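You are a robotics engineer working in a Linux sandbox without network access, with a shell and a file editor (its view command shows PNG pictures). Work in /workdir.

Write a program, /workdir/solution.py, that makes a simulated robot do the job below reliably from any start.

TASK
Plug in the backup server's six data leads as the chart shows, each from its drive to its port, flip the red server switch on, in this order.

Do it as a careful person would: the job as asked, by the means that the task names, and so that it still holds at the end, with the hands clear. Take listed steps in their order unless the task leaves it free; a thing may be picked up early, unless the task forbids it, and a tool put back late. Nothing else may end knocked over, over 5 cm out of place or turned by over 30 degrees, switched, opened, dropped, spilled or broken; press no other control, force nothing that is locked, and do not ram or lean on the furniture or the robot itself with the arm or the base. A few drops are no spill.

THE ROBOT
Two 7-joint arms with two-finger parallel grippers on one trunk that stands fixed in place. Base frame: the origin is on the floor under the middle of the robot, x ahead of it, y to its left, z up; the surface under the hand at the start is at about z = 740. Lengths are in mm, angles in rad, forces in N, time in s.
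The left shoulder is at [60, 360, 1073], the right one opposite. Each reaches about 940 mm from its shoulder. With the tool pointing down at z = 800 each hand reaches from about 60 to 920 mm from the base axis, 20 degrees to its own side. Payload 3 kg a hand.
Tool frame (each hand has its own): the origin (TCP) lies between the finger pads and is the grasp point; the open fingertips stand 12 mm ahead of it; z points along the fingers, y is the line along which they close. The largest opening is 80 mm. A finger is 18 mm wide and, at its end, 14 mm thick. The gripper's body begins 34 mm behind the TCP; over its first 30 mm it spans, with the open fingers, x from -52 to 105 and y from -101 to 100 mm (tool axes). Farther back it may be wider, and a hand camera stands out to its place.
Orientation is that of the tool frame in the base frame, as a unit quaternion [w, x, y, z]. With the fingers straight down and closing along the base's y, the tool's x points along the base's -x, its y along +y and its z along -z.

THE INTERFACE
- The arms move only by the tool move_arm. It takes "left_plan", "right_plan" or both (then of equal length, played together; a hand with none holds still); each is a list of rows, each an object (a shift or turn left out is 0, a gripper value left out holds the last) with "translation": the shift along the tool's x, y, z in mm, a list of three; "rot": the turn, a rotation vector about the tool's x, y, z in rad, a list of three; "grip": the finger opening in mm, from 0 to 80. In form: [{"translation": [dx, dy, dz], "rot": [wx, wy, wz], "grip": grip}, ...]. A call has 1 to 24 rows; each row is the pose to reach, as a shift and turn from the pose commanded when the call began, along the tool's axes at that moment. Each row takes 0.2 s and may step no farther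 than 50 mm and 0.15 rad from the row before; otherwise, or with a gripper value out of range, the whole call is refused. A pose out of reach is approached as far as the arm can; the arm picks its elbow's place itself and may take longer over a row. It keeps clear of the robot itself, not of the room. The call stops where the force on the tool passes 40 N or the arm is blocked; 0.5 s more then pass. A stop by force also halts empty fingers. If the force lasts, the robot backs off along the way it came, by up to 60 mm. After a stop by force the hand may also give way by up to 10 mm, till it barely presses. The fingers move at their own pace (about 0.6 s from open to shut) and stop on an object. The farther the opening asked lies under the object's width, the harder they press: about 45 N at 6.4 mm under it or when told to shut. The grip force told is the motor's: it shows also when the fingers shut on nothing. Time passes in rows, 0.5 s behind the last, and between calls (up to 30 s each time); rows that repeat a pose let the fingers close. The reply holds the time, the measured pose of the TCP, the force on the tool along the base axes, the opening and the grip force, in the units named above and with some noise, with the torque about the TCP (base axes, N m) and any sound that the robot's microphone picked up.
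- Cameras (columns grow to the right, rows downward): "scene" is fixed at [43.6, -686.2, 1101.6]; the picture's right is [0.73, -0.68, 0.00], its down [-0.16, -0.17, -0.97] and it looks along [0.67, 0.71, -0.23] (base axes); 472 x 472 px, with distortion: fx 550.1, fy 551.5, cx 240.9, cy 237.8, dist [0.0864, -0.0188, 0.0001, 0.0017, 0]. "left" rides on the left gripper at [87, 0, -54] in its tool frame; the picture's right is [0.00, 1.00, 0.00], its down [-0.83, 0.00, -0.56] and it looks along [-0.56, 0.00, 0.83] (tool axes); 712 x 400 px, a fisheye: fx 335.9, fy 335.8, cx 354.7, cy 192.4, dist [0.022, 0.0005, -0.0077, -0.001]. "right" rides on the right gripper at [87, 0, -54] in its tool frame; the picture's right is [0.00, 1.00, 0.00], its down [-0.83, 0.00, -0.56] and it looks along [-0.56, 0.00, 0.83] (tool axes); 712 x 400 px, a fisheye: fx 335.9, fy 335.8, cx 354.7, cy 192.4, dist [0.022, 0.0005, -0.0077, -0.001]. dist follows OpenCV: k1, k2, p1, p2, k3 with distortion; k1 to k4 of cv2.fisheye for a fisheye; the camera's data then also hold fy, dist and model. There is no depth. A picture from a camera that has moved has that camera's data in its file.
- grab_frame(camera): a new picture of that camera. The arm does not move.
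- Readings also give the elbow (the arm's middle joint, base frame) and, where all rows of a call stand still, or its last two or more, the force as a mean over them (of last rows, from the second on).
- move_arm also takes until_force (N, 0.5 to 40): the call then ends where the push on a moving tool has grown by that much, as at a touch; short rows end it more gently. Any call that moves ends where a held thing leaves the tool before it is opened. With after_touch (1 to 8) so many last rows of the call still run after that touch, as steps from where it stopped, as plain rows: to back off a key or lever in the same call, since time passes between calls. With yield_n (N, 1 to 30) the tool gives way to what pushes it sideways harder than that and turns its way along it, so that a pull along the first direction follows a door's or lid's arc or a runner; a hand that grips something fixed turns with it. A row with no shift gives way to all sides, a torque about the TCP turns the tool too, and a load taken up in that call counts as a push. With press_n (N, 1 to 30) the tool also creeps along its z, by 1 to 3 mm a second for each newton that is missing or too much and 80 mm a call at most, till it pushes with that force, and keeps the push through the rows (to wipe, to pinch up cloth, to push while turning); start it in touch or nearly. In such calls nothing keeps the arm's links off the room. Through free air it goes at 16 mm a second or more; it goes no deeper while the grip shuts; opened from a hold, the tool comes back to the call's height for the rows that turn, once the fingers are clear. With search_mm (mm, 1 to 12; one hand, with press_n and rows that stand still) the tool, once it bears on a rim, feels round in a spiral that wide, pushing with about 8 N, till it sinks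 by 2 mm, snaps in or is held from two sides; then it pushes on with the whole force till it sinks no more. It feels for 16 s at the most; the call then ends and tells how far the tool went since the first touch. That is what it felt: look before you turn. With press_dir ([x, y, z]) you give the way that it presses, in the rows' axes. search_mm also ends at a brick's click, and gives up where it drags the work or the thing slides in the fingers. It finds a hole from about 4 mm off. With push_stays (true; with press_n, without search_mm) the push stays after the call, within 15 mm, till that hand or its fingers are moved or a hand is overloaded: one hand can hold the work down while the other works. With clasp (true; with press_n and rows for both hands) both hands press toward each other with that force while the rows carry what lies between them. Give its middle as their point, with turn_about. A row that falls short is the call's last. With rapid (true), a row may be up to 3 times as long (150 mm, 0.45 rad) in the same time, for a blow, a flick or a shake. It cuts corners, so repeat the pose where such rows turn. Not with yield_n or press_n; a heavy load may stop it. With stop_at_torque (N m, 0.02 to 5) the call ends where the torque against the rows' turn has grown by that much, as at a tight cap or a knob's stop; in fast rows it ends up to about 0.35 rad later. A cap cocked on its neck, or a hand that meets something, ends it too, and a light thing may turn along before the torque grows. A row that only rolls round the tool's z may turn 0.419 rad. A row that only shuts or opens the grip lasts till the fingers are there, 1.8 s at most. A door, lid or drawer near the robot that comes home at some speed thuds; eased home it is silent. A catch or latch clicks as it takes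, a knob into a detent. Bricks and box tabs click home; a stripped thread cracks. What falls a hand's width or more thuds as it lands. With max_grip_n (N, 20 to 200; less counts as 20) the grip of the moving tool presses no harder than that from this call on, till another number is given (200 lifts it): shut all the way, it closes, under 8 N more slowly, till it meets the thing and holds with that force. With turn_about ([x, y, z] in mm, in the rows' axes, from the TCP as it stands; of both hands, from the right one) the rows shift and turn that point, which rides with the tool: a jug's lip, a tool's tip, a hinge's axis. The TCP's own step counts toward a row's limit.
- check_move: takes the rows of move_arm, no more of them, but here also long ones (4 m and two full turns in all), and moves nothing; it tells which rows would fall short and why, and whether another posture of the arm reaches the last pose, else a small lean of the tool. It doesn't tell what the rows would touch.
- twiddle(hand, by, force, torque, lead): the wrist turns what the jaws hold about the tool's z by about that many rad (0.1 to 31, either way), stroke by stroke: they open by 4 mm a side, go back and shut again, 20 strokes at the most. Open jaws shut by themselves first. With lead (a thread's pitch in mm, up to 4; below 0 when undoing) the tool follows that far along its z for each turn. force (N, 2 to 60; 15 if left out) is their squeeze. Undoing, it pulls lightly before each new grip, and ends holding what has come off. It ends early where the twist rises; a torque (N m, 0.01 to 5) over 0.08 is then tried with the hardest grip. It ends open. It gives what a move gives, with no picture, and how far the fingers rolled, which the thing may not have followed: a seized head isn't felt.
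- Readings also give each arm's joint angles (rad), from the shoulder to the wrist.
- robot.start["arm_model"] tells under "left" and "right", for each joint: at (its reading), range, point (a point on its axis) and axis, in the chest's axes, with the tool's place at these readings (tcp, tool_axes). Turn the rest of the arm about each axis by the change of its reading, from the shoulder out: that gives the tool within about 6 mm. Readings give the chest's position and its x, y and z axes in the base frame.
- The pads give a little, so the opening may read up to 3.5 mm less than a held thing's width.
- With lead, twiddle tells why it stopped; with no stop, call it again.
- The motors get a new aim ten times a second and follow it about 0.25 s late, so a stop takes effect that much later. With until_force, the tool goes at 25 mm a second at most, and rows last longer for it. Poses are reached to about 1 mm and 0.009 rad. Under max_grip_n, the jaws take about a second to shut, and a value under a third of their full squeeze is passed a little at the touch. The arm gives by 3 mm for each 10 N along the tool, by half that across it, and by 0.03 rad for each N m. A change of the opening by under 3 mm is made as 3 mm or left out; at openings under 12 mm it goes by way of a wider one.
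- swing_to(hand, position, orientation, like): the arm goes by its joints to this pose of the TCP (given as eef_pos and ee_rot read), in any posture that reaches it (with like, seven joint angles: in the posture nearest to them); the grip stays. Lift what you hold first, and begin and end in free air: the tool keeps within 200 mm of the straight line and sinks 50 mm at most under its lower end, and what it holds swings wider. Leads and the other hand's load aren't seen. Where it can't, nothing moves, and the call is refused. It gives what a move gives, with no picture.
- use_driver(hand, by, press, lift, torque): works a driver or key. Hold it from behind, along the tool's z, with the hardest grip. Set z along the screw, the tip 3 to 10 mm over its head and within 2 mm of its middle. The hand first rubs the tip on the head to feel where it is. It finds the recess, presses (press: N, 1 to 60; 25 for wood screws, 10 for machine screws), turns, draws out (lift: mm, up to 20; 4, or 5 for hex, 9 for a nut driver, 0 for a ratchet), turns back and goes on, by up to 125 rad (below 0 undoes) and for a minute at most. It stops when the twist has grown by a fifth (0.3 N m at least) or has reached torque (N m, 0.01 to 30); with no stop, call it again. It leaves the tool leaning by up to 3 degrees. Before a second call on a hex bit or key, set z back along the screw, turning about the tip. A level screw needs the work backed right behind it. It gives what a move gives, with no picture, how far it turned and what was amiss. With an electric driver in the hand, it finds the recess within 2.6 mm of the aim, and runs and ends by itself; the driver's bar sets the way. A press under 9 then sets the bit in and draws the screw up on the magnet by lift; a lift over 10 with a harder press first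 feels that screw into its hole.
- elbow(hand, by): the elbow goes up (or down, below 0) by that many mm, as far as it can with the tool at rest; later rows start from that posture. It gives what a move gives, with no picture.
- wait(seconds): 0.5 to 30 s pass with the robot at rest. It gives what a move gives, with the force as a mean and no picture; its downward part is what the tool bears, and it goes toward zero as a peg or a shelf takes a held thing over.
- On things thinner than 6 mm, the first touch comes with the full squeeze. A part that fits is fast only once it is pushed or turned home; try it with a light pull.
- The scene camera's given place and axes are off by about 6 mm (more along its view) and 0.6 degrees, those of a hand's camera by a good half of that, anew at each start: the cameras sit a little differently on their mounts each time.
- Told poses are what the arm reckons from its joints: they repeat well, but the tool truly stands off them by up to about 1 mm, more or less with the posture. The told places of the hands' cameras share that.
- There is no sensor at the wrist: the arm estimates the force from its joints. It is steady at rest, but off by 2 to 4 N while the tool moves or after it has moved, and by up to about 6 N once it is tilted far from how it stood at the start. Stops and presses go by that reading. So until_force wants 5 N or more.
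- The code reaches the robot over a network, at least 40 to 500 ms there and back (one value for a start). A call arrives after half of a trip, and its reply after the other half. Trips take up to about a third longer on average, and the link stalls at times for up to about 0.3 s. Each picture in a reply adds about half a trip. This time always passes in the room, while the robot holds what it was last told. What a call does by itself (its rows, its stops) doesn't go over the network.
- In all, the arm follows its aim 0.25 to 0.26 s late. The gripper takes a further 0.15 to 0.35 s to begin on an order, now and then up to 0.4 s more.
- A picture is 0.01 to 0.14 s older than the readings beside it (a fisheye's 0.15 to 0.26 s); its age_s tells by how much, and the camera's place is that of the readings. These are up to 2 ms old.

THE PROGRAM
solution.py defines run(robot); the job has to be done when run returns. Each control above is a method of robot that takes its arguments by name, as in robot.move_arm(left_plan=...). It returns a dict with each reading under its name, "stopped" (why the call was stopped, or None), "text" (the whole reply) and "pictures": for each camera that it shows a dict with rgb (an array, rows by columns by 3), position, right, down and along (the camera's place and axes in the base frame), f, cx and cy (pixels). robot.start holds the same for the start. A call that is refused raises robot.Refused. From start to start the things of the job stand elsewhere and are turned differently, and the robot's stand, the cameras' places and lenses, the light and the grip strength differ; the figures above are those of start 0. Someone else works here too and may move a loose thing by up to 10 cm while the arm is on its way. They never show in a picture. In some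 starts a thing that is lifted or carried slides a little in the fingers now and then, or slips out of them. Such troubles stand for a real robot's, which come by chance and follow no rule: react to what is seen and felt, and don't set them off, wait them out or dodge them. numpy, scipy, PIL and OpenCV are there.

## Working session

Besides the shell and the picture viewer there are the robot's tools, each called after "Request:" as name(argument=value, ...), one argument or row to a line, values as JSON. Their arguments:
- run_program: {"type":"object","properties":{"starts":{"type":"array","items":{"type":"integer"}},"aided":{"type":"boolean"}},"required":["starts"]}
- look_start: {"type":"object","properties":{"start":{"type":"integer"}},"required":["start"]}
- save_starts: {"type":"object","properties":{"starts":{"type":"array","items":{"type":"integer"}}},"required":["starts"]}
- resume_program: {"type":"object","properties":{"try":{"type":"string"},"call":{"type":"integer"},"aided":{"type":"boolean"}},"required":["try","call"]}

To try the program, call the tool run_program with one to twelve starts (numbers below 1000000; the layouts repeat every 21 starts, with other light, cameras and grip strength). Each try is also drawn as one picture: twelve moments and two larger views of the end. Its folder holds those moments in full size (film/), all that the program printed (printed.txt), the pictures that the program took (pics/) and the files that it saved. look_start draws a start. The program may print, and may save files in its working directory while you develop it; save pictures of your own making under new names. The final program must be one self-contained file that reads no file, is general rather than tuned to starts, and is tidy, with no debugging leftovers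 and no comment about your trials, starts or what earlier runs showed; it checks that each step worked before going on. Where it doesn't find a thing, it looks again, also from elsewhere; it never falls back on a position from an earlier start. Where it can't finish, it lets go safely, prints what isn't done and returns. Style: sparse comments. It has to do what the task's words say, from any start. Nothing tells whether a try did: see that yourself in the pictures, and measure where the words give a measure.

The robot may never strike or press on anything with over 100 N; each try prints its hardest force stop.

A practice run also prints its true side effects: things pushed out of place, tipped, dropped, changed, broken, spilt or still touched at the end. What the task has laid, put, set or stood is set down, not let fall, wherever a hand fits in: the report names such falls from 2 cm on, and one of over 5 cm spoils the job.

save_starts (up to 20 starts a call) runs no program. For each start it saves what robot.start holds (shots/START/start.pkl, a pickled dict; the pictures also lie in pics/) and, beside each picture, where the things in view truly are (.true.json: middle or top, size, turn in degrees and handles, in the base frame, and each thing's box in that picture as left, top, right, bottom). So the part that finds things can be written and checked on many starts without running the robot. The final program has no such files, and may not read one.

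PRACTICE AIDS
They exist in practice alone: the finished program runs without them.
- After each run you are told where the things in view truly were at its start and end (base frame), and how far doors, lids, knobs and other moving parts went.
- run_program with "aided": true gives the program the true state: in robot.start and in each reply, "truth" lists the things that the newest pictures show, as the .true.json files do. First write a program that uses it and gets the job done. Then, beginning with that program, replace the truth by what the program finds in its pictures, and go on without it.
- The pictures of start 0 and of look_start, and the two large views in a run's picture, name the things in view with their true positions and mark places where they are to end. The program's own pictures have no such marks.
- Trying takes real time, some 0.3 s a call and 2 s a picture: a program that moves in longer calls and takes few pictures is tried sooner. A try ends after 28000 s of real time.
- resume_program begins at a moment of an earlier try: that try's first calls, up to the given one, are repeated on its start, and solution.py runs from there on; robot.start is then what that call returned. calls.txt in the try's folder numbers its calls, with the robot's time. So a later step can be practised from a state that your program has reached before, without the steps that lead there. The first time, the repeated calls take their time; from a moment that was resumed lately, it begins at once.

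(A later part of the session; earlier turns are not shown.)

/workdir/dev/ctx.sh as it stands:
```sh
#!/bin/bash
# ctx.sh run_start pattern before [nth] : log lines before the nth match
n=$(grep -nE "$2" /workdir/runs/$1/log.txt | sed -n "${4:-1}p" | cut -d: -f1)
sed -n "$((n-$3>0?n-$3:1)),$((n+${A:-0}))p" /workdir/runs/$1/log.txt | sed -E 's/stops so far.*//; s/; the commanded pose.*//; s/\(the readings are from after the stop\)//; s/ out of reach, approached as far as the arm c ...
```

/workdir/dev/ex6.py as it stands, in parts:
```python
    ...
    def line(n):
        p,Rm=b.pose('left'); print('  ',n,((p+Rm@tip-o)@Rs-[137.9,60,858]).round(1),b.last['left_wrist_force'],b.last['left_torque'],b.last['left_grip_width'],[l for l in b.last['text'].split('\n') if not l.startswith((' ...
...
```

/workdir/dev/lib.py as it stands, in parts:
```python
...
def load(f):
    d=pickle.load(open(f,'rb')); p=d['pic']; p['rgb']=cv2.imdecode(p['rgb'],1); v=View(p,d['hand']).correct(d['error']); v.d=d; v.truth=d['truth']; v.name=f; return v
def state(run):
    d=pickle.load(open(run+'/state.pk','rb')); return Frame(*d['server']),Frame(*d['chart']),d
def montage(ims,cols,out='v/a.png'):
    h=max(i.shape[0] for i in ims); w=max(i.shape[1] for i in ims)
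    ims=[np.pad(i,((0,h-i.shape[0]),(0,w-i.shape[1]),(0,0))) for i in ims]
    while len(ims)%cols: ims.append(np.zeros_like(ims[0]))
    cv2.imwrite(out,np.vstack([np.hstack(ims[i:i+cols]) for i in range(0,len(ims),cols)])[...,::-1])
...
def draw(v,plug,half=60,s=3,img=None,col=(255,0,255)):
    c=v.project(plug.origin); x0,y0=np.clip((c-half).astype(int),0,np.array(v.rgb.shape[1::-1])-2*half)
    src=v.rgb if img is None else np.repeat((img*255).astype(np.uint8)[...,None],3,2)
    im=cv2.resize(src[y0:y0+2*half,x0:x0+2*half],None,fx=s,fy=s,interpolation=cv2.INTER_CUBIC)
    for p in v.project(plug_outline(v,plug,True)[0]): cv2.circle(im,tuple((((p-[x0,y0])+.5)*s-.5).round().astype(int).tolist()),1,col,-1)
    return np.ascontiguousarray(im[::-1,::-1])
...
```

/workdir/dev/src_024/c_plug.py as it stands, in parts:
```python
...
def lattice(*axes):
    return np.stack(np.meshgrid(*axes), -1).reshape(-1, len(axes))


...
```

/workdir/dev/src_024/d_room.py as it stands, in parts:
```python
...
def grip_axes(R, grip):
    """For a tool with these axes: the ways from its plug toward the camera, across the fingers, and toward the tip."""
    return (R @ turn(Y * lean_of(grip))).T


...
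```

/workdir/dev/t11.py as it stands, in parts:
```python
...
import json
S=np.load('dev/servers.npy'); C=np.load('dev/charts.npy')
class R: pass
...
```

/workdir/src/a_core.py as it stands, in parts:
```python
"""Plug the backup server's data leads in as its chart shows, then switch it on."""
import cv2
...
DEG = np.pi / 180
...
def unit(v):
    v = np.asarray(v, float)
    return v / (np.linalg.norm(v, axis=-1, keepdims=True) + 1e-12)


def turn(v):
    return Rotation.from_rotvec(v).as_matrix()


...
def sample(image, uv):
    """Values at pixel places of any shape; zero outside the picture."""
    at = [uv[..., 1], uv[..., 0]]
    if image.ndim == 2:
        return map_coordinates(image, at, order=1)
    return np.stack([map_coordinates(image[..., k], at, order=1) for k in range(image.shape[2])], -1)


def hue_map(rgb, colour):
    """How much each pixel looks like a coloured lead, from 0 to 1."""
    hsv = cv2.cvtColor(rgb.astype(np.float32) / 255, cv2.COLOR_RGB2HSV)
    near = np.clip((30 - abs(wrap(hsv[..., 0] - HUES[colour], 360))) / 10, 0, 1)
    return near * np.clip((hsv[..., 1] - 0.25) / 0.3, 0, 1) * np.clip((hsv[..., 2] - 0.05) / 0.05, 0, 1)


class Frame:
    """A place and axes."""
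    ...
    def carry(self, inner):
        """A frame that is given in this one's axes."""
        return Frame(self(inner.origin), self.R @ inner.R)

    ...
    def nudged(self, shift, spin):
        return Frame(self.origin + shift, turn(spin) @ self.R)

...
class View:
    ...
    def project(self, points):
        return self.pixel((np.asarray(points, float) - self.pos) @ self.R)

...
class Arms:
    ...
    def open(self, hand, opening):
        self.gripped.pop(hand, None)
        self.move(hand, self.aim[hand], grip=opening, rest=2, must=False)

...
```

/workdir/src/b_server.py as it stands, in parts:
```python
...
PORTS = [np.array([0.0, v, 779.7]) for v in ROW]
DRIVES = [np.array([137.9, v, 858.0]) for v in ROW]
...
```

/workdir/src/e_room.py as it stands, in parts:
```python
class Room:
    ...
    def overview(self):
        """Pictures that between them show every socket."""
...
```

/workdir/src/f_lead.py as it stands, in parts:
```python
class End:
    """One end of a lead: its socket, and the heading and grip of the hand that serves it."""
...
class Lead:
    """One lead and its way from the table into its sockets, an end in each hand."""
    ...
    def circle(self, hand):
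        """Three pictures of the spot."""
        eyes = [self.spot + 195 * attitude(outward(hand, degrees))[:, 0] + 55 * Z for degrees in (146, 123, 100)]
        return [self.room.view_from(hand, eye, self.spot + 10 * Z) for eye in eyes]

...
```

View /workdir/v/a.png

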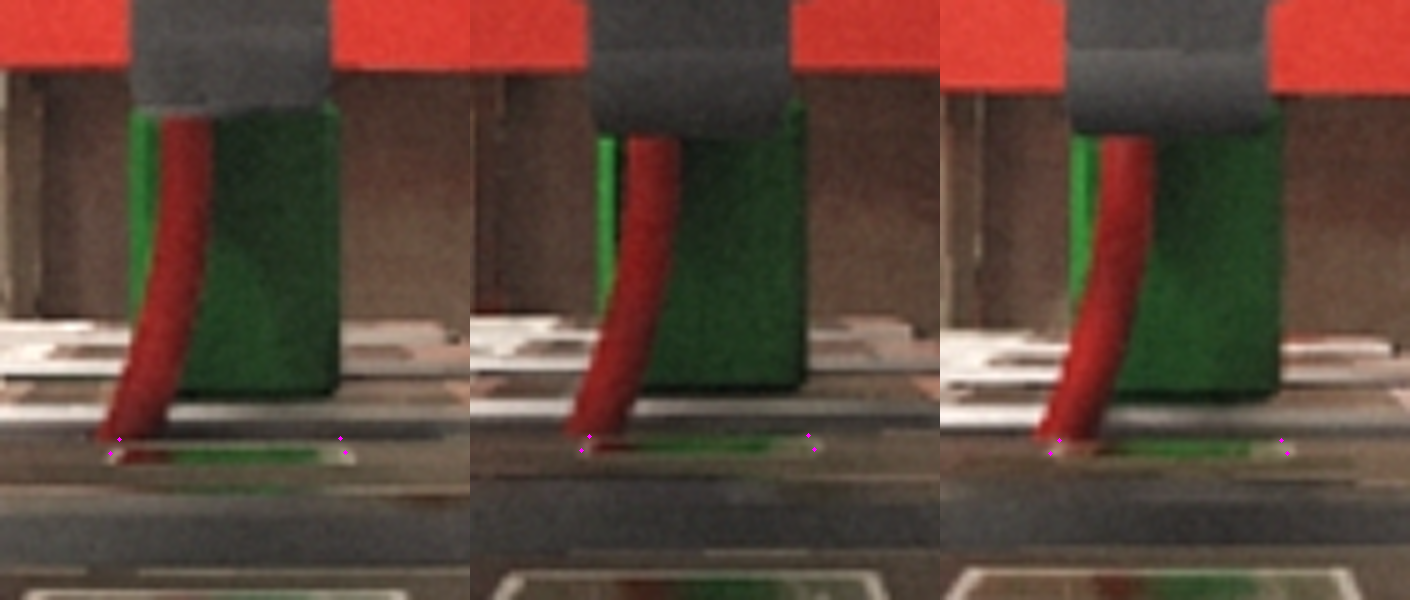

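```bash
cd /workdir; grep -h -iE "felt|search|spiral" runs/0{1,2}*/log.txt | grep -vE " [a-z]search " | sed -E 's/ el\[[^]]*\] q\[[^]]*\]//' | cut -c1-260 | tail -24; sed -n 398,437p runs/026_start1/log.txt | sed -E 's/stops so far.*//; s/; the commanded pose.*//; s/ el\[[^]]*\] q\[[^]]*\]//' | cut -c1-200 | head -28
```

```text
   # SETBACK search no blue plug was found within reach
   # SETBACK search no blue plug was found within reach
   # SETBACK search no blue plug was found within reach
   # SETBACK search no blue plug was found within reach
   # SETBACK search no blue plug was found within reach
   # SETBACK search no blue plug was found within reach
   # SETBACK search no blue plug was found within reach
   # SETBACK search no blue plug was found within reach
   # SETBACK search no blue plug was found within reach
   # SETBACK search no blue plug was found within reach
   # SETBACK search no blue plug was found within reach
   # SETBACK search no blue plug was found within reach
   # SETBACK search no blue plug was found within reach
   # SETBACK search no blue plug was found within reach
   # SETBACK search no blue plug was found within reach
   # SETBACK search no blue plug was found within reach
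   # SETBACK search no blue plug was found within reach
   # SETBACK search no blue plug was found within reach
   # SETBACK search no blue plug was found within reach
   # SETBACK search no blue plug was found within reach
   # SETBACK search no blue plug was found within reach
   # SETBACK search no blue plug was found within reach
   # SETBACK search no blue plug was found within reach
   # SETBACK search no blue plug was found within reach
   # LEAD white
 602.1 wpick swin l p[ 470  350 1070] hd0 ln8 w25.9 F[ 0 -1  0] 
 602.9 wpick swin r p[ 470 -350 1070] hd-0 ln8 w30.3 F[0 0 0] 
   # TABLE 111 [(0.91, [473.0, 352.0], 'd[ 0.9 -0.9 -0.1] yaw-1 tilt90/90'), (0.9, [468.0, 326.0], 'd[-0.6 -1.3 -0.1] yaw-0 tilt90/90'), (0.68, [746.0, -168.0], 'd[ 278.4 -494.7    0. ] yaw21 tilt90/9
   # TABLE 112 [(0.63, [623.0, 342.0], 'd[151.3 -11.1  -0.1] yaw-25 tilt90/90'), (0.56, [571.0, 343.0], 'd[98.6 -9.7 -0.1] yaw14 tilt90/90'), (0.55, [601.0, 342.0], 'd[129.  -10.9  -0.1] yaw19 tilt90/
 606.3 wpick move l p[ 473  352 1000] hd2 ln0 w25.9 F[ 0 -1  1] 
 608.1 wpick move l p[473 352 834] hd1 ln0 w25.9 F[0 0 1] 
   # TABLE 113 [(0.76, [468.0, 327.0], 'd[-0.8 -0.3 -0.4] yaw-0 tilt90/90'), (0.61, [539.0, 613.0], 'd[ 66.6 260.2   0.1] yaw28 tilt91/90')]
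 610.6 wpick move l p[468 326 834] hd-7 ln0 w25.9 F[-1 -1  0] 
   # TABLE 114 [(0.86, [473.0, 353.0], 'd[ 0.1  0.1 -0.2] yaw-0 tilt90/90'), (0.8, [468.0, 327.0], 'd[-0.4 -0.1 -0.5] yaw0 tilt90/90'), (0.52, [536.0, 606.0], 'd[ 63.2 253.1  -0. ] yaw25 tilt90/90')]
 612.8 wpick move l p[468 327 777] hd-7 ln0 w25.9 F[ 0 -2  1] 
 614.3 wpick move l p[468 327 764] hd-7 ln0 w25.9 F[ 0 -1  1] stopped in row 2 (left hand): the force on the tool changed by as much as was asked
 615.5 wpick move l p[468 327 764] hd-7 ln0 w28.9 F[0 0 0] 
   # SETBACK pick the white plug was not taken
 617.8 wwithdraw move l p[ 468  328 1000] hd-7 ln0 w28.9 F[1 0 0] 
 619.1 wwithdraw swin l p[ 470  350 1070] hd-0 ln8 w28.9 F[ 0  1 -1] 
 620.3 wwithdraw move r p[ 475 -349 1110] hd-0 ln8 w30.3 F[ 1 -1 -1] 
 621.2 wwithdraw swin r p[ 470 -350 1070] hd-0 ln8 w30.3 F[ 2 -1 -1] 
 622.0 wpick swin l p[ 470  350 1070] hd-0 ln8 w28.9 F[0 0 0] 
 622.8 wpick swin r p[ 470 -350 1070] hd-0 ln8 w30.3 F[ 2  0 -1] 
   # TABLE 115 [(0.96, [474.0, 353.0], 'd[ 1.  -0.8 -0.1] yaw-0 tilt90/90'), (0.91, [468.0, 326.0], 'd[-0.7 -1.3 -0.1] yaw-0 tilt90/90'), (0.62, [748.0, -169.0], 'd[ 280.9 -495.9    0.1] yaw16 tilt90/
   # TABLE 116 [(0.62, [621.0, 342.0], 'd[149.7 -12.3  -0.1] yaw-22 tilt90/90'), (0.57, [560.0, 344.0], 'd[ 87.9 -10.5  -0.1] yaw15 tilt90/90'), (0.54, [589.0, 342.0], 'd[116.3 -12.2  -0.1] yaw20 tilt
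 626.0 wpick move l p[ 473  353 1000] hd1 ln0 w25.1 F[ 0 -1  0] 
 627.8 wpick move l p[474 353 835] hd1 ln0 w25.1 F[1 0 1] 
   # TABLE 117 [(0.63, [540.0, 615.0], 'd[ 67.1 260.9   0.1] yaw27 tilt91/90'), (0.51, [797.0, -299.0], 'd[ 328.3 -625.6    0.2] yaw-41 tilt90/90')]
   # SETBACK pick the white plug was not taken
 630.8 wwithdraw move l p[ 473  353 1000] hd1 ln0 w25.1 F[ 0  0 -1] 
 632.1 wwithdraw swin l p[ 470  350 1070] hd0 ln8 w25.1 F[ 0 -1 -1] 
```

```bash
cd /workdir; grep -nE "LEAD|SETBACK|REACH" runs/026_start9/log.txt | cut -c1-330 | awk 'NR<=5'; Q=1 W=280 dev/ctx.sh 026_start9 "SETBACK to_drive" 5 1; grep -hE "REACH" runs/026_start{12,10,1,2,6}/log.txt | cut -c1-300 | sort | uniq | head; grep -nE "LEAD|SETBACK" runs/026_start9/log.txt | cut -c1-110 | awk 'NR>=26 && NR<=40'; python3 - <<'E'
import pickle,numpy as np
st=pickle.load(open('/workdir/shots/0/start.pkl','rb'))
np.set_printoptions(precision=2,suppress=True)
m=st['arm_model']['left']; print(np.array(m['range']).T); print(np.array(m['point']))
E
```

```text
15:   # LEAD green
16:   # REACH False left [796. -87. 878.] left hand would fall short: row 1 (row 1: the arm is stretched; short by 24.0 mm and 0.087 rad; no clear posture reaches the last pose from here)
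81:   # SETBACK to_drive a move ended early: out of reach
86:   # SETBACK to_drive a move ended early: out of reach
91:   # SETBACK to_drive a move ended early: out of reach
 125.6 gto_drive move r p[ 400  -67 1200] hd90 ln0 w12.0 F[-2  0  0] el[  35 -380 1398] q[ 0.7 -0.4  0.   2.1  0.   1.4 -0.9] 
 128.0 gto_drive move l p[ 400  111 1090] hd-90 ln25 w11.2 F[ 0 -2  1] el[ -12  401 1389] q[ 0.5 -0.5 -0.   2.6  0.5  0.9 -1.3] 
 128.0 gto_drive move r p[ 400 -110 1090] hd90 ln25 w12.0 F[-2  1  2] el[  11 -438 1386] q[ 0.8 -0.5 -0.3  2.6  0.3  0.8 -1.2] 
 132.0 gto_drive move l p[ 765  -78 1021] hd-90 ln20 w11.2 F[1 0 1] el[ 345  210 1126] q[ 0.5  1.2 -0.   0.4  0.3  1.4 -1.1] left hand: row 15 (row 15: the arm is stretched; short by 25.0 mm and 0.0 rad)
 132.0 gto_drive move r p[ 680 -270 1039] hd90 ln0 w12.0 F[-1  0  1] el[ 216 -306 1355] q[ 0.6  0.3 -0.4  1.8  0.1  1.1 -1.5] left hand: row 15 (row 15: the arm is stretched; short by 25.0 mm and 0.0 rad)
   # SETBACK to_drive a move ended early: out of reach
374:   # SETBACK to_drive a move ended early: out of reach
379:   # SETBACK to_drive a move ended early: out of reach
390:   # LEAD blue
538:   # LEAD white
671:   # LEAD purple
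795:   # SETBACK insert the purple plug did not go in
883:   # SETBACK insert the purple plug did not go in
999:   # LEAD green
1057:   # SETBACK to_drive a move ended early: out of reach
1062:   # SETBACK to_drive a move ended early: out of reach
1067:   # SETBACK to_drive a move ended early: out of reach
1072:   # SETBACK to_drive a move ended early: out of reach
1077:   # SETBACK to_drive a move ended early: out of reach
1082:   # SETBACK to_drive a move ended early: out of reach
1087:   # SETBACK to_drive a move ended early: out of reach
[[-2.86 -1.73 -2.86  0.1  -2.86 -0.58 -3.65]
 [ 2.86  1.73  2.86  3.04  2.86  3.12  2.08]]
[[ 60.  360.    0. ]
 [ 60.  360.    0. ]
 [ 53.1 360.3 315.9]
 [135.5 356.6 317.7]
 [509.  339.7 197.4]
 [509.  339.7 197.4]
 [596.8 335.8  90.3]]
```

```bash
cd /workdir; grep -nE "PRESS|HELD" runs/026_start9/log.txt | awk -F: '$1>671 && $1<800' | cut -c1-100 | sed -n '2,14p'; sed -n 671,800p runs/026_start9/log.txt | grep -E "ppress" | head -4 | cut -c1-170; grep -nE "LEAD|SETBACK" runs/026_start2/log.txt | cut -c1-150 | head -14;  grep -nE "PRESS|HELD" runs/026_start2/log.txt | awk -F: '$1>130 && $1<330' | cut -c1-110 | sed -n '3,16p'
```

```text
734:   # HELD 187 right off [ 0.  -1.5 -0.1] lean 50 w 16.2 True no truth
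741:   # HELD 188 right off [-0.1 -0.8 -0.1] lean 50 w 16.2 True no truth
744:   # PRESS right [] False depth 0.9
747:   # HELD 189 right off [-0.1 -0.6 -0.2] lean 50 w 16.2 True no truth
750:   # PRESS right [] False depth 0.8
753:   # HELD 190 right off [-0.1 -0.8  0.5] lean 50 w 16.2 True no truth
756:   # PRESS right [] False depth 1.1
759:   # HELD 191 right off [-0.1 -0.9  0.3] lean 50 w 16.2 True no truth
762:   # PRESS right [] False depth 0.8
765:   # HELD 192 right off [-0.1 -0.9  0.2] lean 50 w 16.2 True no truth
768:   # PRESS right [] False depth 0.8
771:   # HELD 193 right off [-0.1 -0.9  0.1] lean 51 w 16.2 True no truth
774:   # PRESS right [] False depth 0.7
1154.2 ppress move r p[ 765 -212  885] hd76 ln50 w16.2 F[-8  1 25] el[ 328 -348 1260] q[ 0.   0.7  0.   1.6  1.2  0.9 -2.1] stops so far: 2, the hardest at 53 N
1160.7 ppress move r p[ 763 -214  885] hd76 ln50 w16.2 F[-9  0 25] el[ 328 -350 1260] q[ 0.   0.7  0.   1.6  1.2  0.9 -2.1] stops so far: 2, the hardest at 53 N
1167.2 ppress move r p[ 764 -210  886] hd76 ln50 w16.2 F[-8  0 25] el[ 328 -350 1259] q[ 0.   0.7  0.1  1.6  1.2  0.9 -2.1] stops so far: 2, the hardest at 53 N
1173.8 ppress move r p[ 762 -217  886] hd76 ln51 w16.2 F[-9  0 25] el[ 327 -354 1261] q[ 0.   0.7  0.1  1.6  1.1  0.9 -2.1] stops so far: 2, the hardest at 53 N
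15:   # LEAD green
72:   # SETBACK catch a move ended early: stopped in row 5 (left hand): the arm was blocked (forearm on something outside); the commanded pose is now 
114:   # LEAD yellow
217:   # SETBACK insert the yellow plug did not go in
319:   # SETBACK insert the yellow plug did not go in
406:   # LEAD red
495:   # LEAD blue
512:   # SETBACK pick the blue plug was not taken
542:   # SETBACK pick the blue plug was not taken
572:   # SETBACK pick the blue plug was not taken
602:   # SETBACK pick the blue plug was not taken
632:   # SETBACK pick the blue plug was not taken
659:   # SETBACK search no blue plug was found within reach
686:   # SETBACK search no blue plug was found within reach
198:   # HELD 72 right off [-5.8  0.6 -0.1] lean 47 w 11.2 True d[ 1.   1.  -1.3] yaw0 tilt13/13
205:   # HELD 73 left off [ 1.  -0.5  0.7] lean 50 w 16.1 True d[ 1.5 -0.6 -0.5] yaw0 tilt0/0
208:   # PRESS left [] True depth 9.8
216:   # HELD 74 right off [-6.1  0.7 -0.2] lean 47 w 11.2 False d[-1.   0.7 -2.3] yaw1 tilt1/0
253:   # HELD 83 left off [ 1.1 -1.7 -0. ] lean 50 w 16.5 True d[ 1.6 -0.4 -0.6] yaw1 tilt29/30
286:   # HELD 95 right off [-0.2  0.8 -1.6] lean 46 w 12.0 True d[ 1.6  0.7 -1.6] yaw-1 tilt34/35
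293:   # HELD 96 left off [ 1.1 -1.3 -0. ] lean 50 w 16.3 True d[ 2.2  0.2 -0.9] yaw2 tilt0/1
296:   # PRESS left [] True depth 10.2
304:   # HELD 97 right off [-0.1  0.6  4.1] lean 46 w 12.0 True d[-1.2  1.4 -5.9] yaw0 tilt0/1
307:   # PRESS right [] False depth 5.7
309:   # PRESS right [-5] False depth 7.8
311:   # PRESS right [10] False depth 7.2
313:   # PRESS right [-15] False depth 10.6
315:   # PRESS right [20] False depth 12.0
```

```bash
cd /workdir; cat > dev/t15.py <<'E'
exec(open('/workdir/dev/lib.py').read())
import collections,re
def cases(runs,cap=3):
    for run in runs:
        cnt=collections.Counter()
        for f in sorted(glob.glob(run+'/*inspect.pk')):
            d=pickle.load(open(f,'rb')); h=d['hand']; c=d['colour']; tool=Frame(*d['poses'][h])
            ts=[t for t in d['truth'] if t['name']==c+' plug' and np.linalg.norm(t['centre']-tool.origin)<25]
            if not ts or not 9<d['widths'][h]<18: continue
            cnt[c,h]+=1
            if cnt[c,h]>cap and not f.endswith(('118r_yinspect.pk','121r_yinspect.pk','097r_yinspect.pk')): continue
            yield f,d,h,c,tool,np.array(ts[0]['centre'],float)
def inspect(f,d,h,c,tool,dz=0):
    v=load(f); lead=Lead.__new__(Lead); lead.colour=c; held=Frame(*d['held'][h]); lead.held={h:held.nudged(held.R[:,2]*dz,0*Z)}
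    class A:
        look=lambda s,hand:v
        tool_of=lambda s,view:tool
    lead.arms=A(); e=End.__new__(End); e.wide=d['wide'][h]; lead.ends={h:e}; lead.inspect(h)
    return v,tool.carry(lead.held[h]),grip_axes(tool.R,lead.held[h])
if __name__=='__main__':
    E=[];ims=[]
    for f,d,h,c,tool,t in cases(sys.argv[1:]):
      for dz in (0,3):
        v,plug,ax=inspect(f,d,h,c,tool,dz); e=ax@(plug(0.5*Z)-t); E.append(e)
        if abs(e[2])>2.6 or abs(e[0])>4.5:
            print(f[5:],dz,e)
            if dz==0: ims.append(draw(v,plug,75,2))
    print(len(E),np.mean(E,0),np.std(E,0))
    if ims: montage(ims[:10],5)
E
time python3 dev/t15.py runs/026_start{6,1,2,12,9,10} runs/024_start{0,17,8}
```

```text
026_start6/121r_yinspect.pk 0 [3.78 3.12 5.61]
026_start6/121r_yinspect.pk 3 [4.56 1.17 0.83]
026_start6/146r_rinspect.pk 3 [1.28 2.77 9.61]
026_start2/038r_ginspect.pk 0 [-1.95  1.51  4.72]
026_start2/097r_yinspect.pk 0 [-0.14  0.35  5.88]
026_start2/239l_winspect.pk 3 [-0.02 -1.48  7.26]
024_start8/081r_yinspect.pk 0 [ 8.48 -0.31  5.4 ]
024_start8/081r_yinspect.pk 3 [ 8.24 -0.44  5.26]
024_start8/093r_yinspect.pk 0 [ 0.07 -0.3   2.92]
024_start8/093r_yinspect.pk 3 [ 0.07 -0.3   2.91]
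024_start8/166r_winspect.pk 0 [-6.51 -1.23  0.1 ]
024_start8/166r_winspect.pk 3 [-6.51 -1.23  0.1 ]
024_start8/176r_winspect.pk 0 [-5.35 -0.26 -0.08]
024_start8/176r_winspect.pk 3 [-5.35 -0.26 -0.08]
410 [-0.29  0.25  0.84] [1.7  0.85 0.93]
real	0m9.665s
user	0m8.910s
sys	0m0.761s
```

View /workdir/v/a.png

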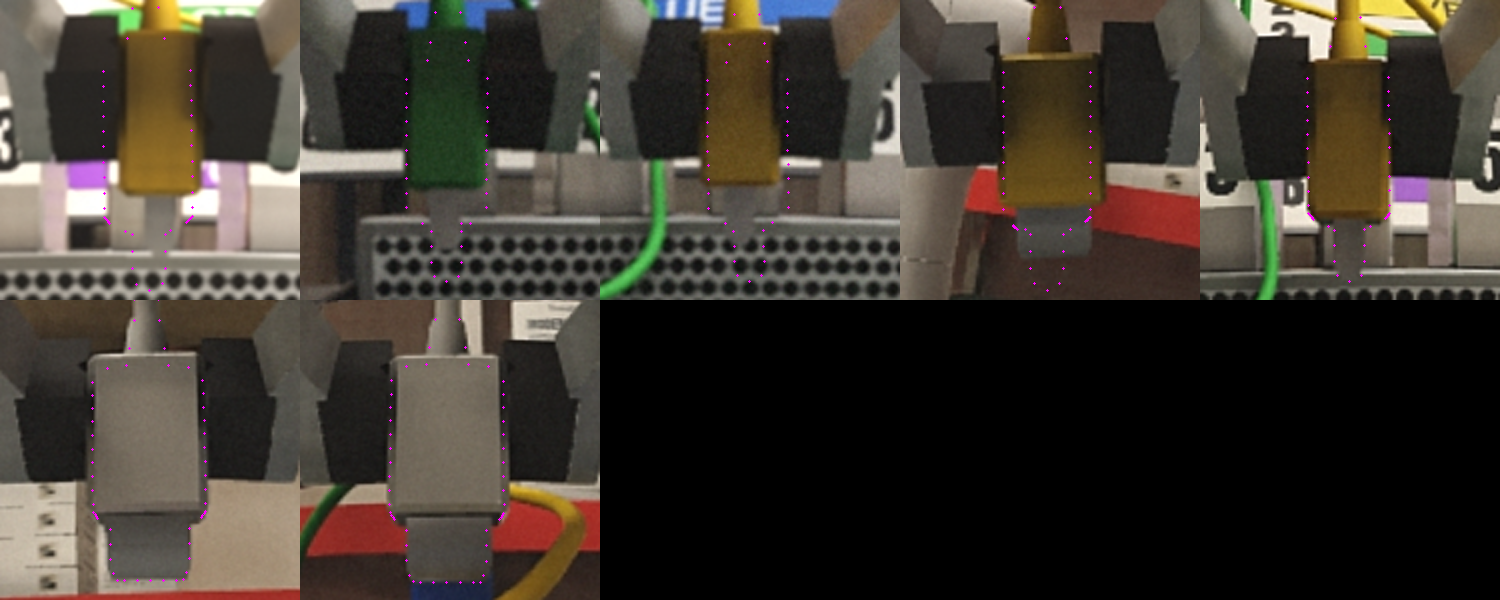

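```bash
cd /workdir; python3 - <<'E'
exec(open('/workdir/dev/lib.py').read())
import json
S=np.load('dev/servers.npy'); ims=[]
for s in range(20):
    T={}
    for f in glob.glob(f'shots/{s}/pics/*.true.json')+glob.glob(f'shots/{s}/*.true.json'):
        j=json.load(open(f)); j=j if isinstance(j,list) else j.get('things',j)
        for t in j: T[(t['name'],tuple(t.get('centre') or t.get('middle') or t.get('top')))]=t
    srv=Frame([*S[s][:2],0],turn(Z*S[s][2]*DEG)); im=np.full((170,340,3),255,np.uint8)
    px=lambda p:(int(170-p[1]/4),int((950-p[0])/4))
    cv2.polylines(im,[np.array([px(srv(u,v,0)) for u,v in((-60,-150),(178,-150),(178,150),(-60,150))])],True,(0,0,0))
    cv2.line(im,px((290,-700)),px((290,700)),(150,150,150)); cv2.putText(im,str(s),(3,14),0,.5,(0,0,0))
    for c,col in dict(red=(255,0,0),yellow=(220,180,0),green=(0,160,0),blue=(0,0,255),white=(120,120,120),purple=(170,0,200)).items():
        P=[np.array(k[1]) for k in T if k[0]==c+' plug']; L=[np.array(k[1]) for k in T if k[0]==c+' data lead']
        for p in P: cv2.circle(im,px(p),2,col,-1)
        if P and L:
            m=np.mean(P,0); a=unit((L[0]-m)*[1,1,0])
            for p in P: cv2.line(im,px(p),px(p+a*165),col)
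    ims.append(im)
montage(ims,4)
E
```

```text
(no output)
```

View /workdir/v/a.png

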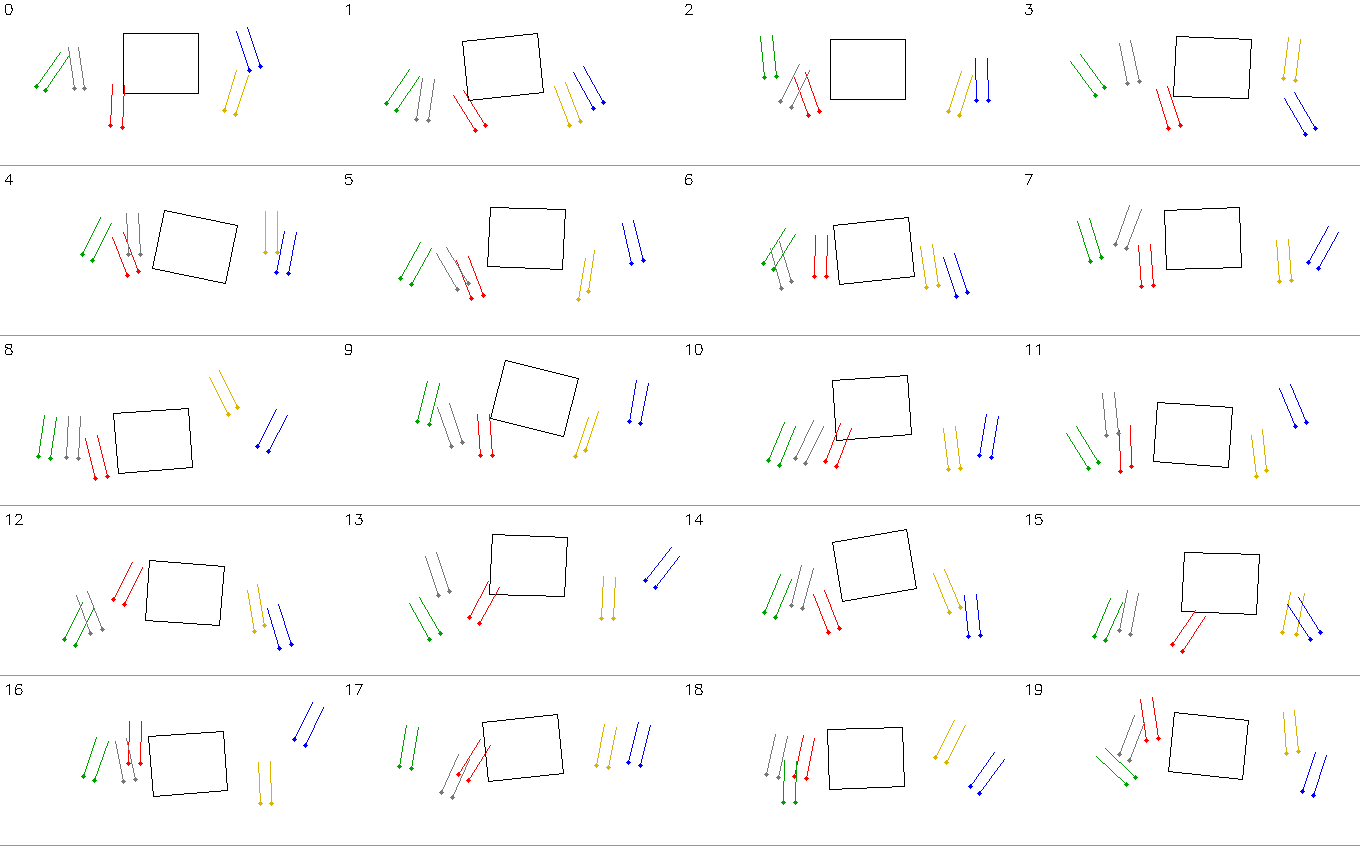

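```bash
cd /workdir; sed -n 25,73p runs/026_start2/log.txt | grep -E " (move|swin|elbo) l" | sed -E 's/stops so far.*//; s/ w[0-9.]+ F\[[^]]*\]//' | cut -c1-170; cat dev/elb.py; python3 - <<'E'
import re,glob,numpy as np
for f in sorted(glob.glob('/workdir/runs/02[46]*/log.txt')):
    for l in open(f):
        if 'forearm' in l and 'SETBACK' not in l: print(f[14:26],re.sub(r' w[0-9.]+ F\[[^]]*\]','',l)[:135])
E
```

```text
  50.9 gpick move l p[643 297 755] hd4 ln0 el[ 318  340 1272] q[ 0.1  0.7  0.   2.  -0.   0.4  0.2] 
  53.7 ghoist move l p[452 297 985] hd-30 ln0 el[  34  353 1399] q[ 0.1 -0.3  0.1  2.7  0.   0.8 -0.4] 
  56.5 ghoist move l p[ 400  297 1285] hd-90 ln0 el[ -51  405 1377] q[ 0.3 -0.6 -0.1  2.1 -0.1  1.7 -1.3] 
  59.6 ghoist move l p[ 400   67 1285] hd-90 ln0 el[  29  355 1398] q[ 0.4 -0.3  0.2  1.9  0.1  1.6 -0.9] 
  72.5 gcatch move l p[ 449   45 1290] hd-144 ln0 el[  80  335 1398] q[ 0.5 -0.2  0.1  1.7  0.   1.6 -1.8] 
  75.4 gcatch move l p[ 458   29 1284] hd-160 ln0 el[  95  326 1396] q[ 0.5 -0.1  0.1  1.6  0.   1.6 -2.1] 
  91.3 glet_hang move l p[ 400   67 1235] hd-90 ln0 el[  20  358 1397] q[ 0.4 -0.4  0.2  2.   0.1  1.5 -0.9] 
  93.5 glet_hang move l p[ 400  110 1090] hd-90 ln25 el[ -11  400 1389] q[ 0.5 -0.5  0.   2.6  0.5  0.9 -1.3] 
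  95.6 glet_hang move l p[400   1 955] hd-105 ln70 el[ 154  298 1380] q[ 0.8  0.1 -0.3  2.5  1.6  1.2 -2.6] 
  97.2 glet_hang move l p[400   0 954] hd-105 ln70 el[ 155  297 1379] q[ 0.8  0.1 -0.3  2.5  1.6  1.2 -2.6] 
  98.8 glet_hang move l p[430 131 960] hd-110 ln48 el[ 120  352 1394] q[ 0.7 -0.1 -0.4  2.5  1.   1.  -2.3] 
 100.1 gcatch move l p[ 430  200 1009] hd-120 ln35 el[  73  390 1398] q[ 0.6 -0.3 -0.4  2.5  0.5  1.1 -2.2] 
 101.9 ghanging move l p[ 478   53 1004] hd-146 ln43 el[ 189  284 1363] q[ 0.7  0.2 -0.3  2.   0.7  1.5 -2.4] 
 103.7 ghanging move l p[ 451   80 1004] hd-123 ln43 el[ 134  331 1390] q[ 0.7 -0.  -0.3  2.3  0.8  1.2 -2.2] 
 105.5 ghanging move l p[ 417   93 1005] hd-100 ln43 el[  73  381 1399] q[ 0.8 -0.3 -0.3  2.6  1.   0.8 -2. ] 
 117.6 ghanging move l p[ 478   53 1004] hd-146 ln43 el[ 269  451 1307] q[ 2.4 -0.7 -1.8  2.   0.   1.2 -1.9] 
 119.4 ghanging move l p[ 452   80 1004] hd-123 ln43 el[ 198  481 1343] q[ 2.  -0.6 -1.5  2.4  0.2  0.9 -1.8] 
 121.2 ghanging move l p[ 416   94 1005] hd-100 ln43 el[ 138  510 1352] q[ 1.6 -0.6 -1.1  2.7  0.3  0.5 -1.6] 
 123.8 gcatch move l p[423  61 931] hd-111 ln60 el[ 250  539 1269] q[ 2.1 -0.9 -1.7  2.6  0.4  0.5 -2. ] the left forearm leant on something, up to 273 N | hardest press 
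 125.3 gwithdraw move l p[ 436   93 1000] hd-110 ln60 el[ 194  557 1296] q[ 1.8 -0.8 -1.5  2.6  0.4  0.7 -1.9] the left forearm leant on something, up to 13 N | hardest p
import sys,re,collections,numpy as np
G=collections.defaultdict(list)
for f in sys.argv[1:]:
    for l in open(f):
        m=re.match(r'\s*\S+ (\w+) (\w+) ([lr]) p\[(.*?)\].* el\[(.*?)\]',l)
        if m:
            tag=m[1] if m[1] in('survey',) else m[1][1:]; e=[int(x) for x in m[5].split()]; G[tag,m[3]].append(abs(e[1]))
for t in sorted({k[0] for k in G}): print(f'{t:16s}',*[f"{h}: {np.percentile(G[t,h],[50,90,100]).round().astype(int)}" for h in 'lr' if G[t,h]])
026_start10/ 3748.3 rcatch move l p[422  44 909] hd-109 ln80 el[ 283  517 1253] q[-0.9  0.9  1.2  2.5  0.9  0.7 -2.6] the left forearm leant on some
026_start10/ 3749.8 rwithdraw move l p[ 433   81 1000] hd-109 ln80 el[ 209  522 1314] q[-1.2  0.7  1.5  2.5  1.   0.9 -2.4] the left forearm leant o
026_start10/ 5132.6 phanging move r p[ 481  -54 1005] hd146 ln43 el[ 194 -293 1363] q[ 0.5  0.2 -0.1  2.   0.6  1.4 -2.4] the right forearm leant on
026_start10/ 5134.3 phanging move r p[ 452  -80 1005] hd123 ln43 el[ 134 -331 1390] q[ 0.5 -0.  -0.2  2.3  0.8  1.2 -2.2] the right forearm leant on
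026_start10/ 7239.8 ppick move l p[522 295 907] hd106 ln1 el[ 186  589 1269] q[ 1.8 -0.9 -1.6  2.4 -1.1  1.1 -3.6] the left forearm leant on somethi
026_start10/ 7241.2 pwithdraw move l p[ 522  295 1001] hd106 ln1 el[ 155  587 1288] q[ 1.6 -0.9 -1.3  2.4 -0.9  1.2 -3.6] the left forearm leant on 
026_start2/l  123.8 gcatch move l p[423  61 931] hd-111 ln60 el[ 250  539 1269] q[ 2.1 -0.9 -1.7  2.6  0.4  0.5 -2. ] the left forearm leant on some
026_start2/l  125.3 gwithdraw move l p[ 436   93 1000] hd-110 ln60 el[ 194  557 1296] q[ 1.8 -0.8 -1.5  2.6  0.4  0.7 -1.9] the left forearm leant o
026_start9/l 1741.7 ycatch move l p[415  67 951] hd-107 ln62 el[ 233  543 1281] q[ 2.  -0.8 -1.6  2.6  0.5  0.6 -1.8] the left forearm leant on some
026_start9/l 2414.2 ycatch move l p[420  67 951] hd-109 ln60 el[ 227  546 1283] q[ 2.  -0.8 -1.6  2.6  0.5  0.4 -2.1] the left forearm leant on some
```

```bash
cd /workdir; Q=1 W=330 A=1 dev/ctx.sh 026_start10 "right forearm leant" 3 1; python3 dev/elb.py runs/026_start{6,1,2,9,12}/log.txt runs/024*/log.txt | grep -E "survey|overview|search|to_port|leave|switch"; grep -h "swin" runs/026_start6/log.txt | head -3 | cut -c1-200; grep -h " elbo" runs/026*/log.txt | head -5 | cut -c1-260; grep -h "slipped" runs/026*/log.txt runs/024*/log.txt runs/023*/log.txt| sort | uniq -c
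```

```text
   # TWIST -150
5126.1 pcatch move l p[ 467  -14 1293] hd170 ln0 w16.1 F[1 0 2] el[ 127  300 1387] q[ 0.5  0.   0.2  1.5 -0.   1.7 -2.6] hardest press of base, trunk or arm so far: 36 N | 
5129.9 pcatch move l p[ 433  -60 1283] hd120 ln0 w16.1 F[1 0 0] el[ 125  291 1385] q[ 0.6  0.   0.3  1.5 -0.   1.6 -3.3] hardest press of base, trunk or arm so far: 36 N | 
5132.6 phanging move r p[ 481  -54 1005] hd146 ln43 w50.4 F[ 0 -3 -1] el[ 194 -293 1363] q[ 0.5  0.2 -0.1  2.   0.6  1.4 -2.4] the right forearm leant on something, up to 14 N | hardest press of base, trunk or arm so far: 36 N | 
5134.3 phanging move r p[ 452  -80 1005] hd123 ln43 w50.4 F[ 2 -2  0] el[ 134 -331 1390] q[ 0.5 -0.  -0.2  2.3  0.8  1.2 -2.2] the right forearm leant on something, up to 10 N | hardest press of base, trunk or arm so far: 36 N | 
leave            l: [264 360 412] r: [273 360 453]
overview         l: [316 359 359] r: [338 359 560]
search           l: [358 371 373] r: [358 371 372]
survey           l: [272 360 465] r: [288 360 393]
switch_on        r: [336 356 359]
to_port          l: [ 87 188 315] r: [ 76 106 481]
   2.2 survey swin l p[ 470  350 1070] hd-0 ln8 w79.9 F[-1  0 -1] el[  35  359 1399] q[ 0.  -0.3  0.   2.4  0.   1.2  0. ] 
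   3.2 survey swin r p[ 470 -350 1070] hd0 ln8 w79.9 F[ 4 -1 -1] el[  35 -360 1399] q[ 0.  -0.3  0.   2.4  0.   1.2  0. ] 
  18.7 survey swin l p[ 470  350 1070] hd0 ln8 w79.9 F[ 0 -1  1] el[  35  359 1399] q[ 0.  -0.3  0.   2.4  0.   1.2  0. ] 
 122.2 gcatch elbo l p[412  49 924] hd-109 ln64 w50.1 F[ 1 -1  1] el[ 189  344 1373] q[ 2.8 -0.2 -2.4  2.5  1.3  1.  -2.6] left hand out of reach, approached as far as the arm can: row 1
 421.6 rcatch elbo l p[420  45 926] hd-114 ln63 w50.1 F[-1 -1  0] el[ 209  372 1363] q[ 2.6 -0.3 -2.2  2.4  1.2  1.  -2.6] left hand out of reach, approached as far as the arm can: row 1
 551.3 bhanging elbo r p[ 417  -94 1006] hd100 ln43 w50.1 F[ 1 -3  0] el[  80 -399 1397] q[ 1.  -0.3 -0.5  2.6  0.9  0.8 -2. ] right hand out of reach, approached as far as the arm can: row 1
1621.5 wpick elbo l p[ 583  289 1000] hd141 ln0 w25.1 F[0 0 1] el[ 155  380 1385] q[ 2.  -0.1 -1.8  2.2 -0.1  0.9 -3.6] left hand out of reach, approached as far as the arm can: row 1 | stops so far: 1, the hardest at 40 N
1934.7 wlet_hang elbo r p[ 430 -130  959] hd110 ln48 w49.9 F[-1 -1  2] el[ 130 -384 1391] q[-1.7  0.2  2.   2.6  0.9  1.  -2.3] right hand out of reach, approached as far as the arm can: row 1 | stops so far: 1, the hardest at 40 N
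      1    # SETBACK let_hang the plug slipped out of the left hand
      1    # SETBACK let_hang the plug slipped out of the right hand
      2    # SETBACK to_drive the plug slipped out of the left hand
      1    # SETBACK to_drive the plug slipped out of the right hand
      1    # SETBACK withdraw the plug slipped out of the right hand
```

```bash
cd /workdir; cat > dev/t16.py <<'E'
exec(open('/workdir/dev/lib.py').read())
import re
def cover(colour,plug,views):
    covers=[]
    for view in views:
        if colour == "white":
            image = np.clip(view.rgb.min(2) / 30 - 1.5, 0, 1) * (view.rgb.min(2) > 0.65 * view.rgb.max(2))
        else:
            image = hue_map(view.rgb, colour)
        toward = unit((view.pos - plug.origin) * [1, 1, 0])
        bands = [lattice([7], [-3, 0, 3], [z - 1.5, z + 1.5]) @ [toward, np.cross(Z, toward), Z] for z in (-7, 0, 7)]
        covers.append(min(sample(image, view.project(plug.origin + band)).mean() for band in bands))
    return np.array(covers)
for run in sys.argv[1:]:
    server,chart,st=state(run); fs=sorted(glob.glob(run+'/*overview.pk'),key=lambda f:int(re.match(r'\d+',f.split('/')[-1])[0]))[:6]
    if not fs: continue
    views=[load(f) for f in fs]; print(run)
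    for c,d,p in st['rows']:
        for s in (DRIVES[d],PORTS[p]):
            plug=server.carry(Frame(s+13*Z,np.diag([1.,-1,-1]))); tr=any(t['name']==c+' plug' and np.linalg.norm(t['centre']-plug.origin)<5 for v in views for t in v.truth)
            print(f'  {c:7s}',int(s[0]>50),tr,cover(c,plug,views).round(1))
E
python3 dev/t16.py runs/026_start{6,1,2,9} | awk '{printf "%s%s", $0, (NR%13==1 || (NR%13)%2==1 || NR%13==0 ? "\n" : " |")}'
```

```text
runs/026_start6
  red     1 True [0.  1.  1.  0.6 0.1 0.3] |  red     0 True [1.  1.  1.  1.  0.6 0.9]
  yellow  1 True [0.2 1.  1.  0.  0.1 0. ] |  yellow  0 True [1.  1.  1.  1.  0.8 1. ]
  green   1 True [1.  0.7 0.  0.  0.7 0.9] |  green   0 True [1.  0.8 0.9 0.8 0.4 0.7]
  blue    1 True [0.  0.5 0.9 1.  1.  1. ] |  blue    0 True [0.7 0.3 0.5 1.  1.  0.6]
  white   1 True [1.  1.  0.  0.7 1.  1. ] |  white   0 True [1.  0.1 1.  1.  1.  1. ]
  purple  1 False [0.5 0.  0.6 0.  1.  0.9] |  purple  0 False [0.6 0.2 0.3 1.  1.  0.9]
runs/026_start1
  red     1 True [0.  1.  1.  1.  0.2 0.9] |  red     0 True [1.  0.9 1.  0.9 0.7 0.8]
  yellow  1 True [0.8 1.  1.  0.  0.2 1. ] |  yellow  0 True [1.  1.  1.  1.  0.8 1. ]
  green   1 True [0.  0.7 0.6 0.1 0.6 0. ] |  green   0 True [0.9 0.8 0.8 0.6 0.4 0.5]
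  blue    1 True [0. 0. 1. 1. 1. 1.] |  blue    0 True [0.7 0.2 0.3 1.  1.  0.7]
  white   1 False [0.6 0.  0.  0.  0.1 0. ] |  white   0 False [0.  0.  0.1 0.  0.  0.1]
  purple  1 False [0.7 0.  0.7 0.  1.  0.9] |  purple  0 False [0.6 0.1 0.3 0.9 1.  0.8]
runs/026_start2
  red     1 True [0.  1.  1.  0.9 0.8 0.8] |  red     0 True [1.  0.6 1.  1.  1.  1. ]
  yellow  1 True [1.  1.  1.  0.  0.2 0.1] |  yellow  0 True [1.  1.  0.9 1.  0.8 1. ]
  green   1 True [1.  0.7 0.  0.1 0.8 0.9] |  green   0 True [1.  0.9 0.7 0.6 0.4 0.7]
  blue    1 False [0. 0. 0. 0. 0. 0.] |  blue    0 False [0. 0. 0. 0. 0. 0.]
  white   1 True [1.  0.4 0.7 0.7 1.  1. ] |  white   0 True [0.8 0.2 1.  1.  1.  1. ]
  purple  1 False [0.7 0.  0.6 0.  1.  0.9] |  purple  0 False [0.6 0.1 0.2 1.  1.  1. ]
runs/026_start9
  red     1 False [0. 0. 0. 0. 0. 0.] |  red     0 False [0. 0. 0. 0. 0. 0.]
  yellow  1 False [0. 0. 0. 0. 0. 0.] |  yellow  0 False [0. 0. 0. 0. 0. 0.]
  green   1 False [0. 0. 0. 0. 0. 0.] |  green   0 False [0. 0. 0. 0. 0. 0.]
  blue    1 True [0.  0.7 1.  1.  1.  1. ] |  blue    0 True [0.7 0.4 0.4 1.  1.  0.4]
  white   1 True [1.  0.4 0.8 1.  1.  1. ] |  white   0 True [0.7 0.4 0.8 1.  1.  1. ]
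  purple  1 False [0.9 0.  0.9 0.  1.  1. ] |  purple  0 False [0.5 0.2 0.1 0.7 0.9 0.3]
```

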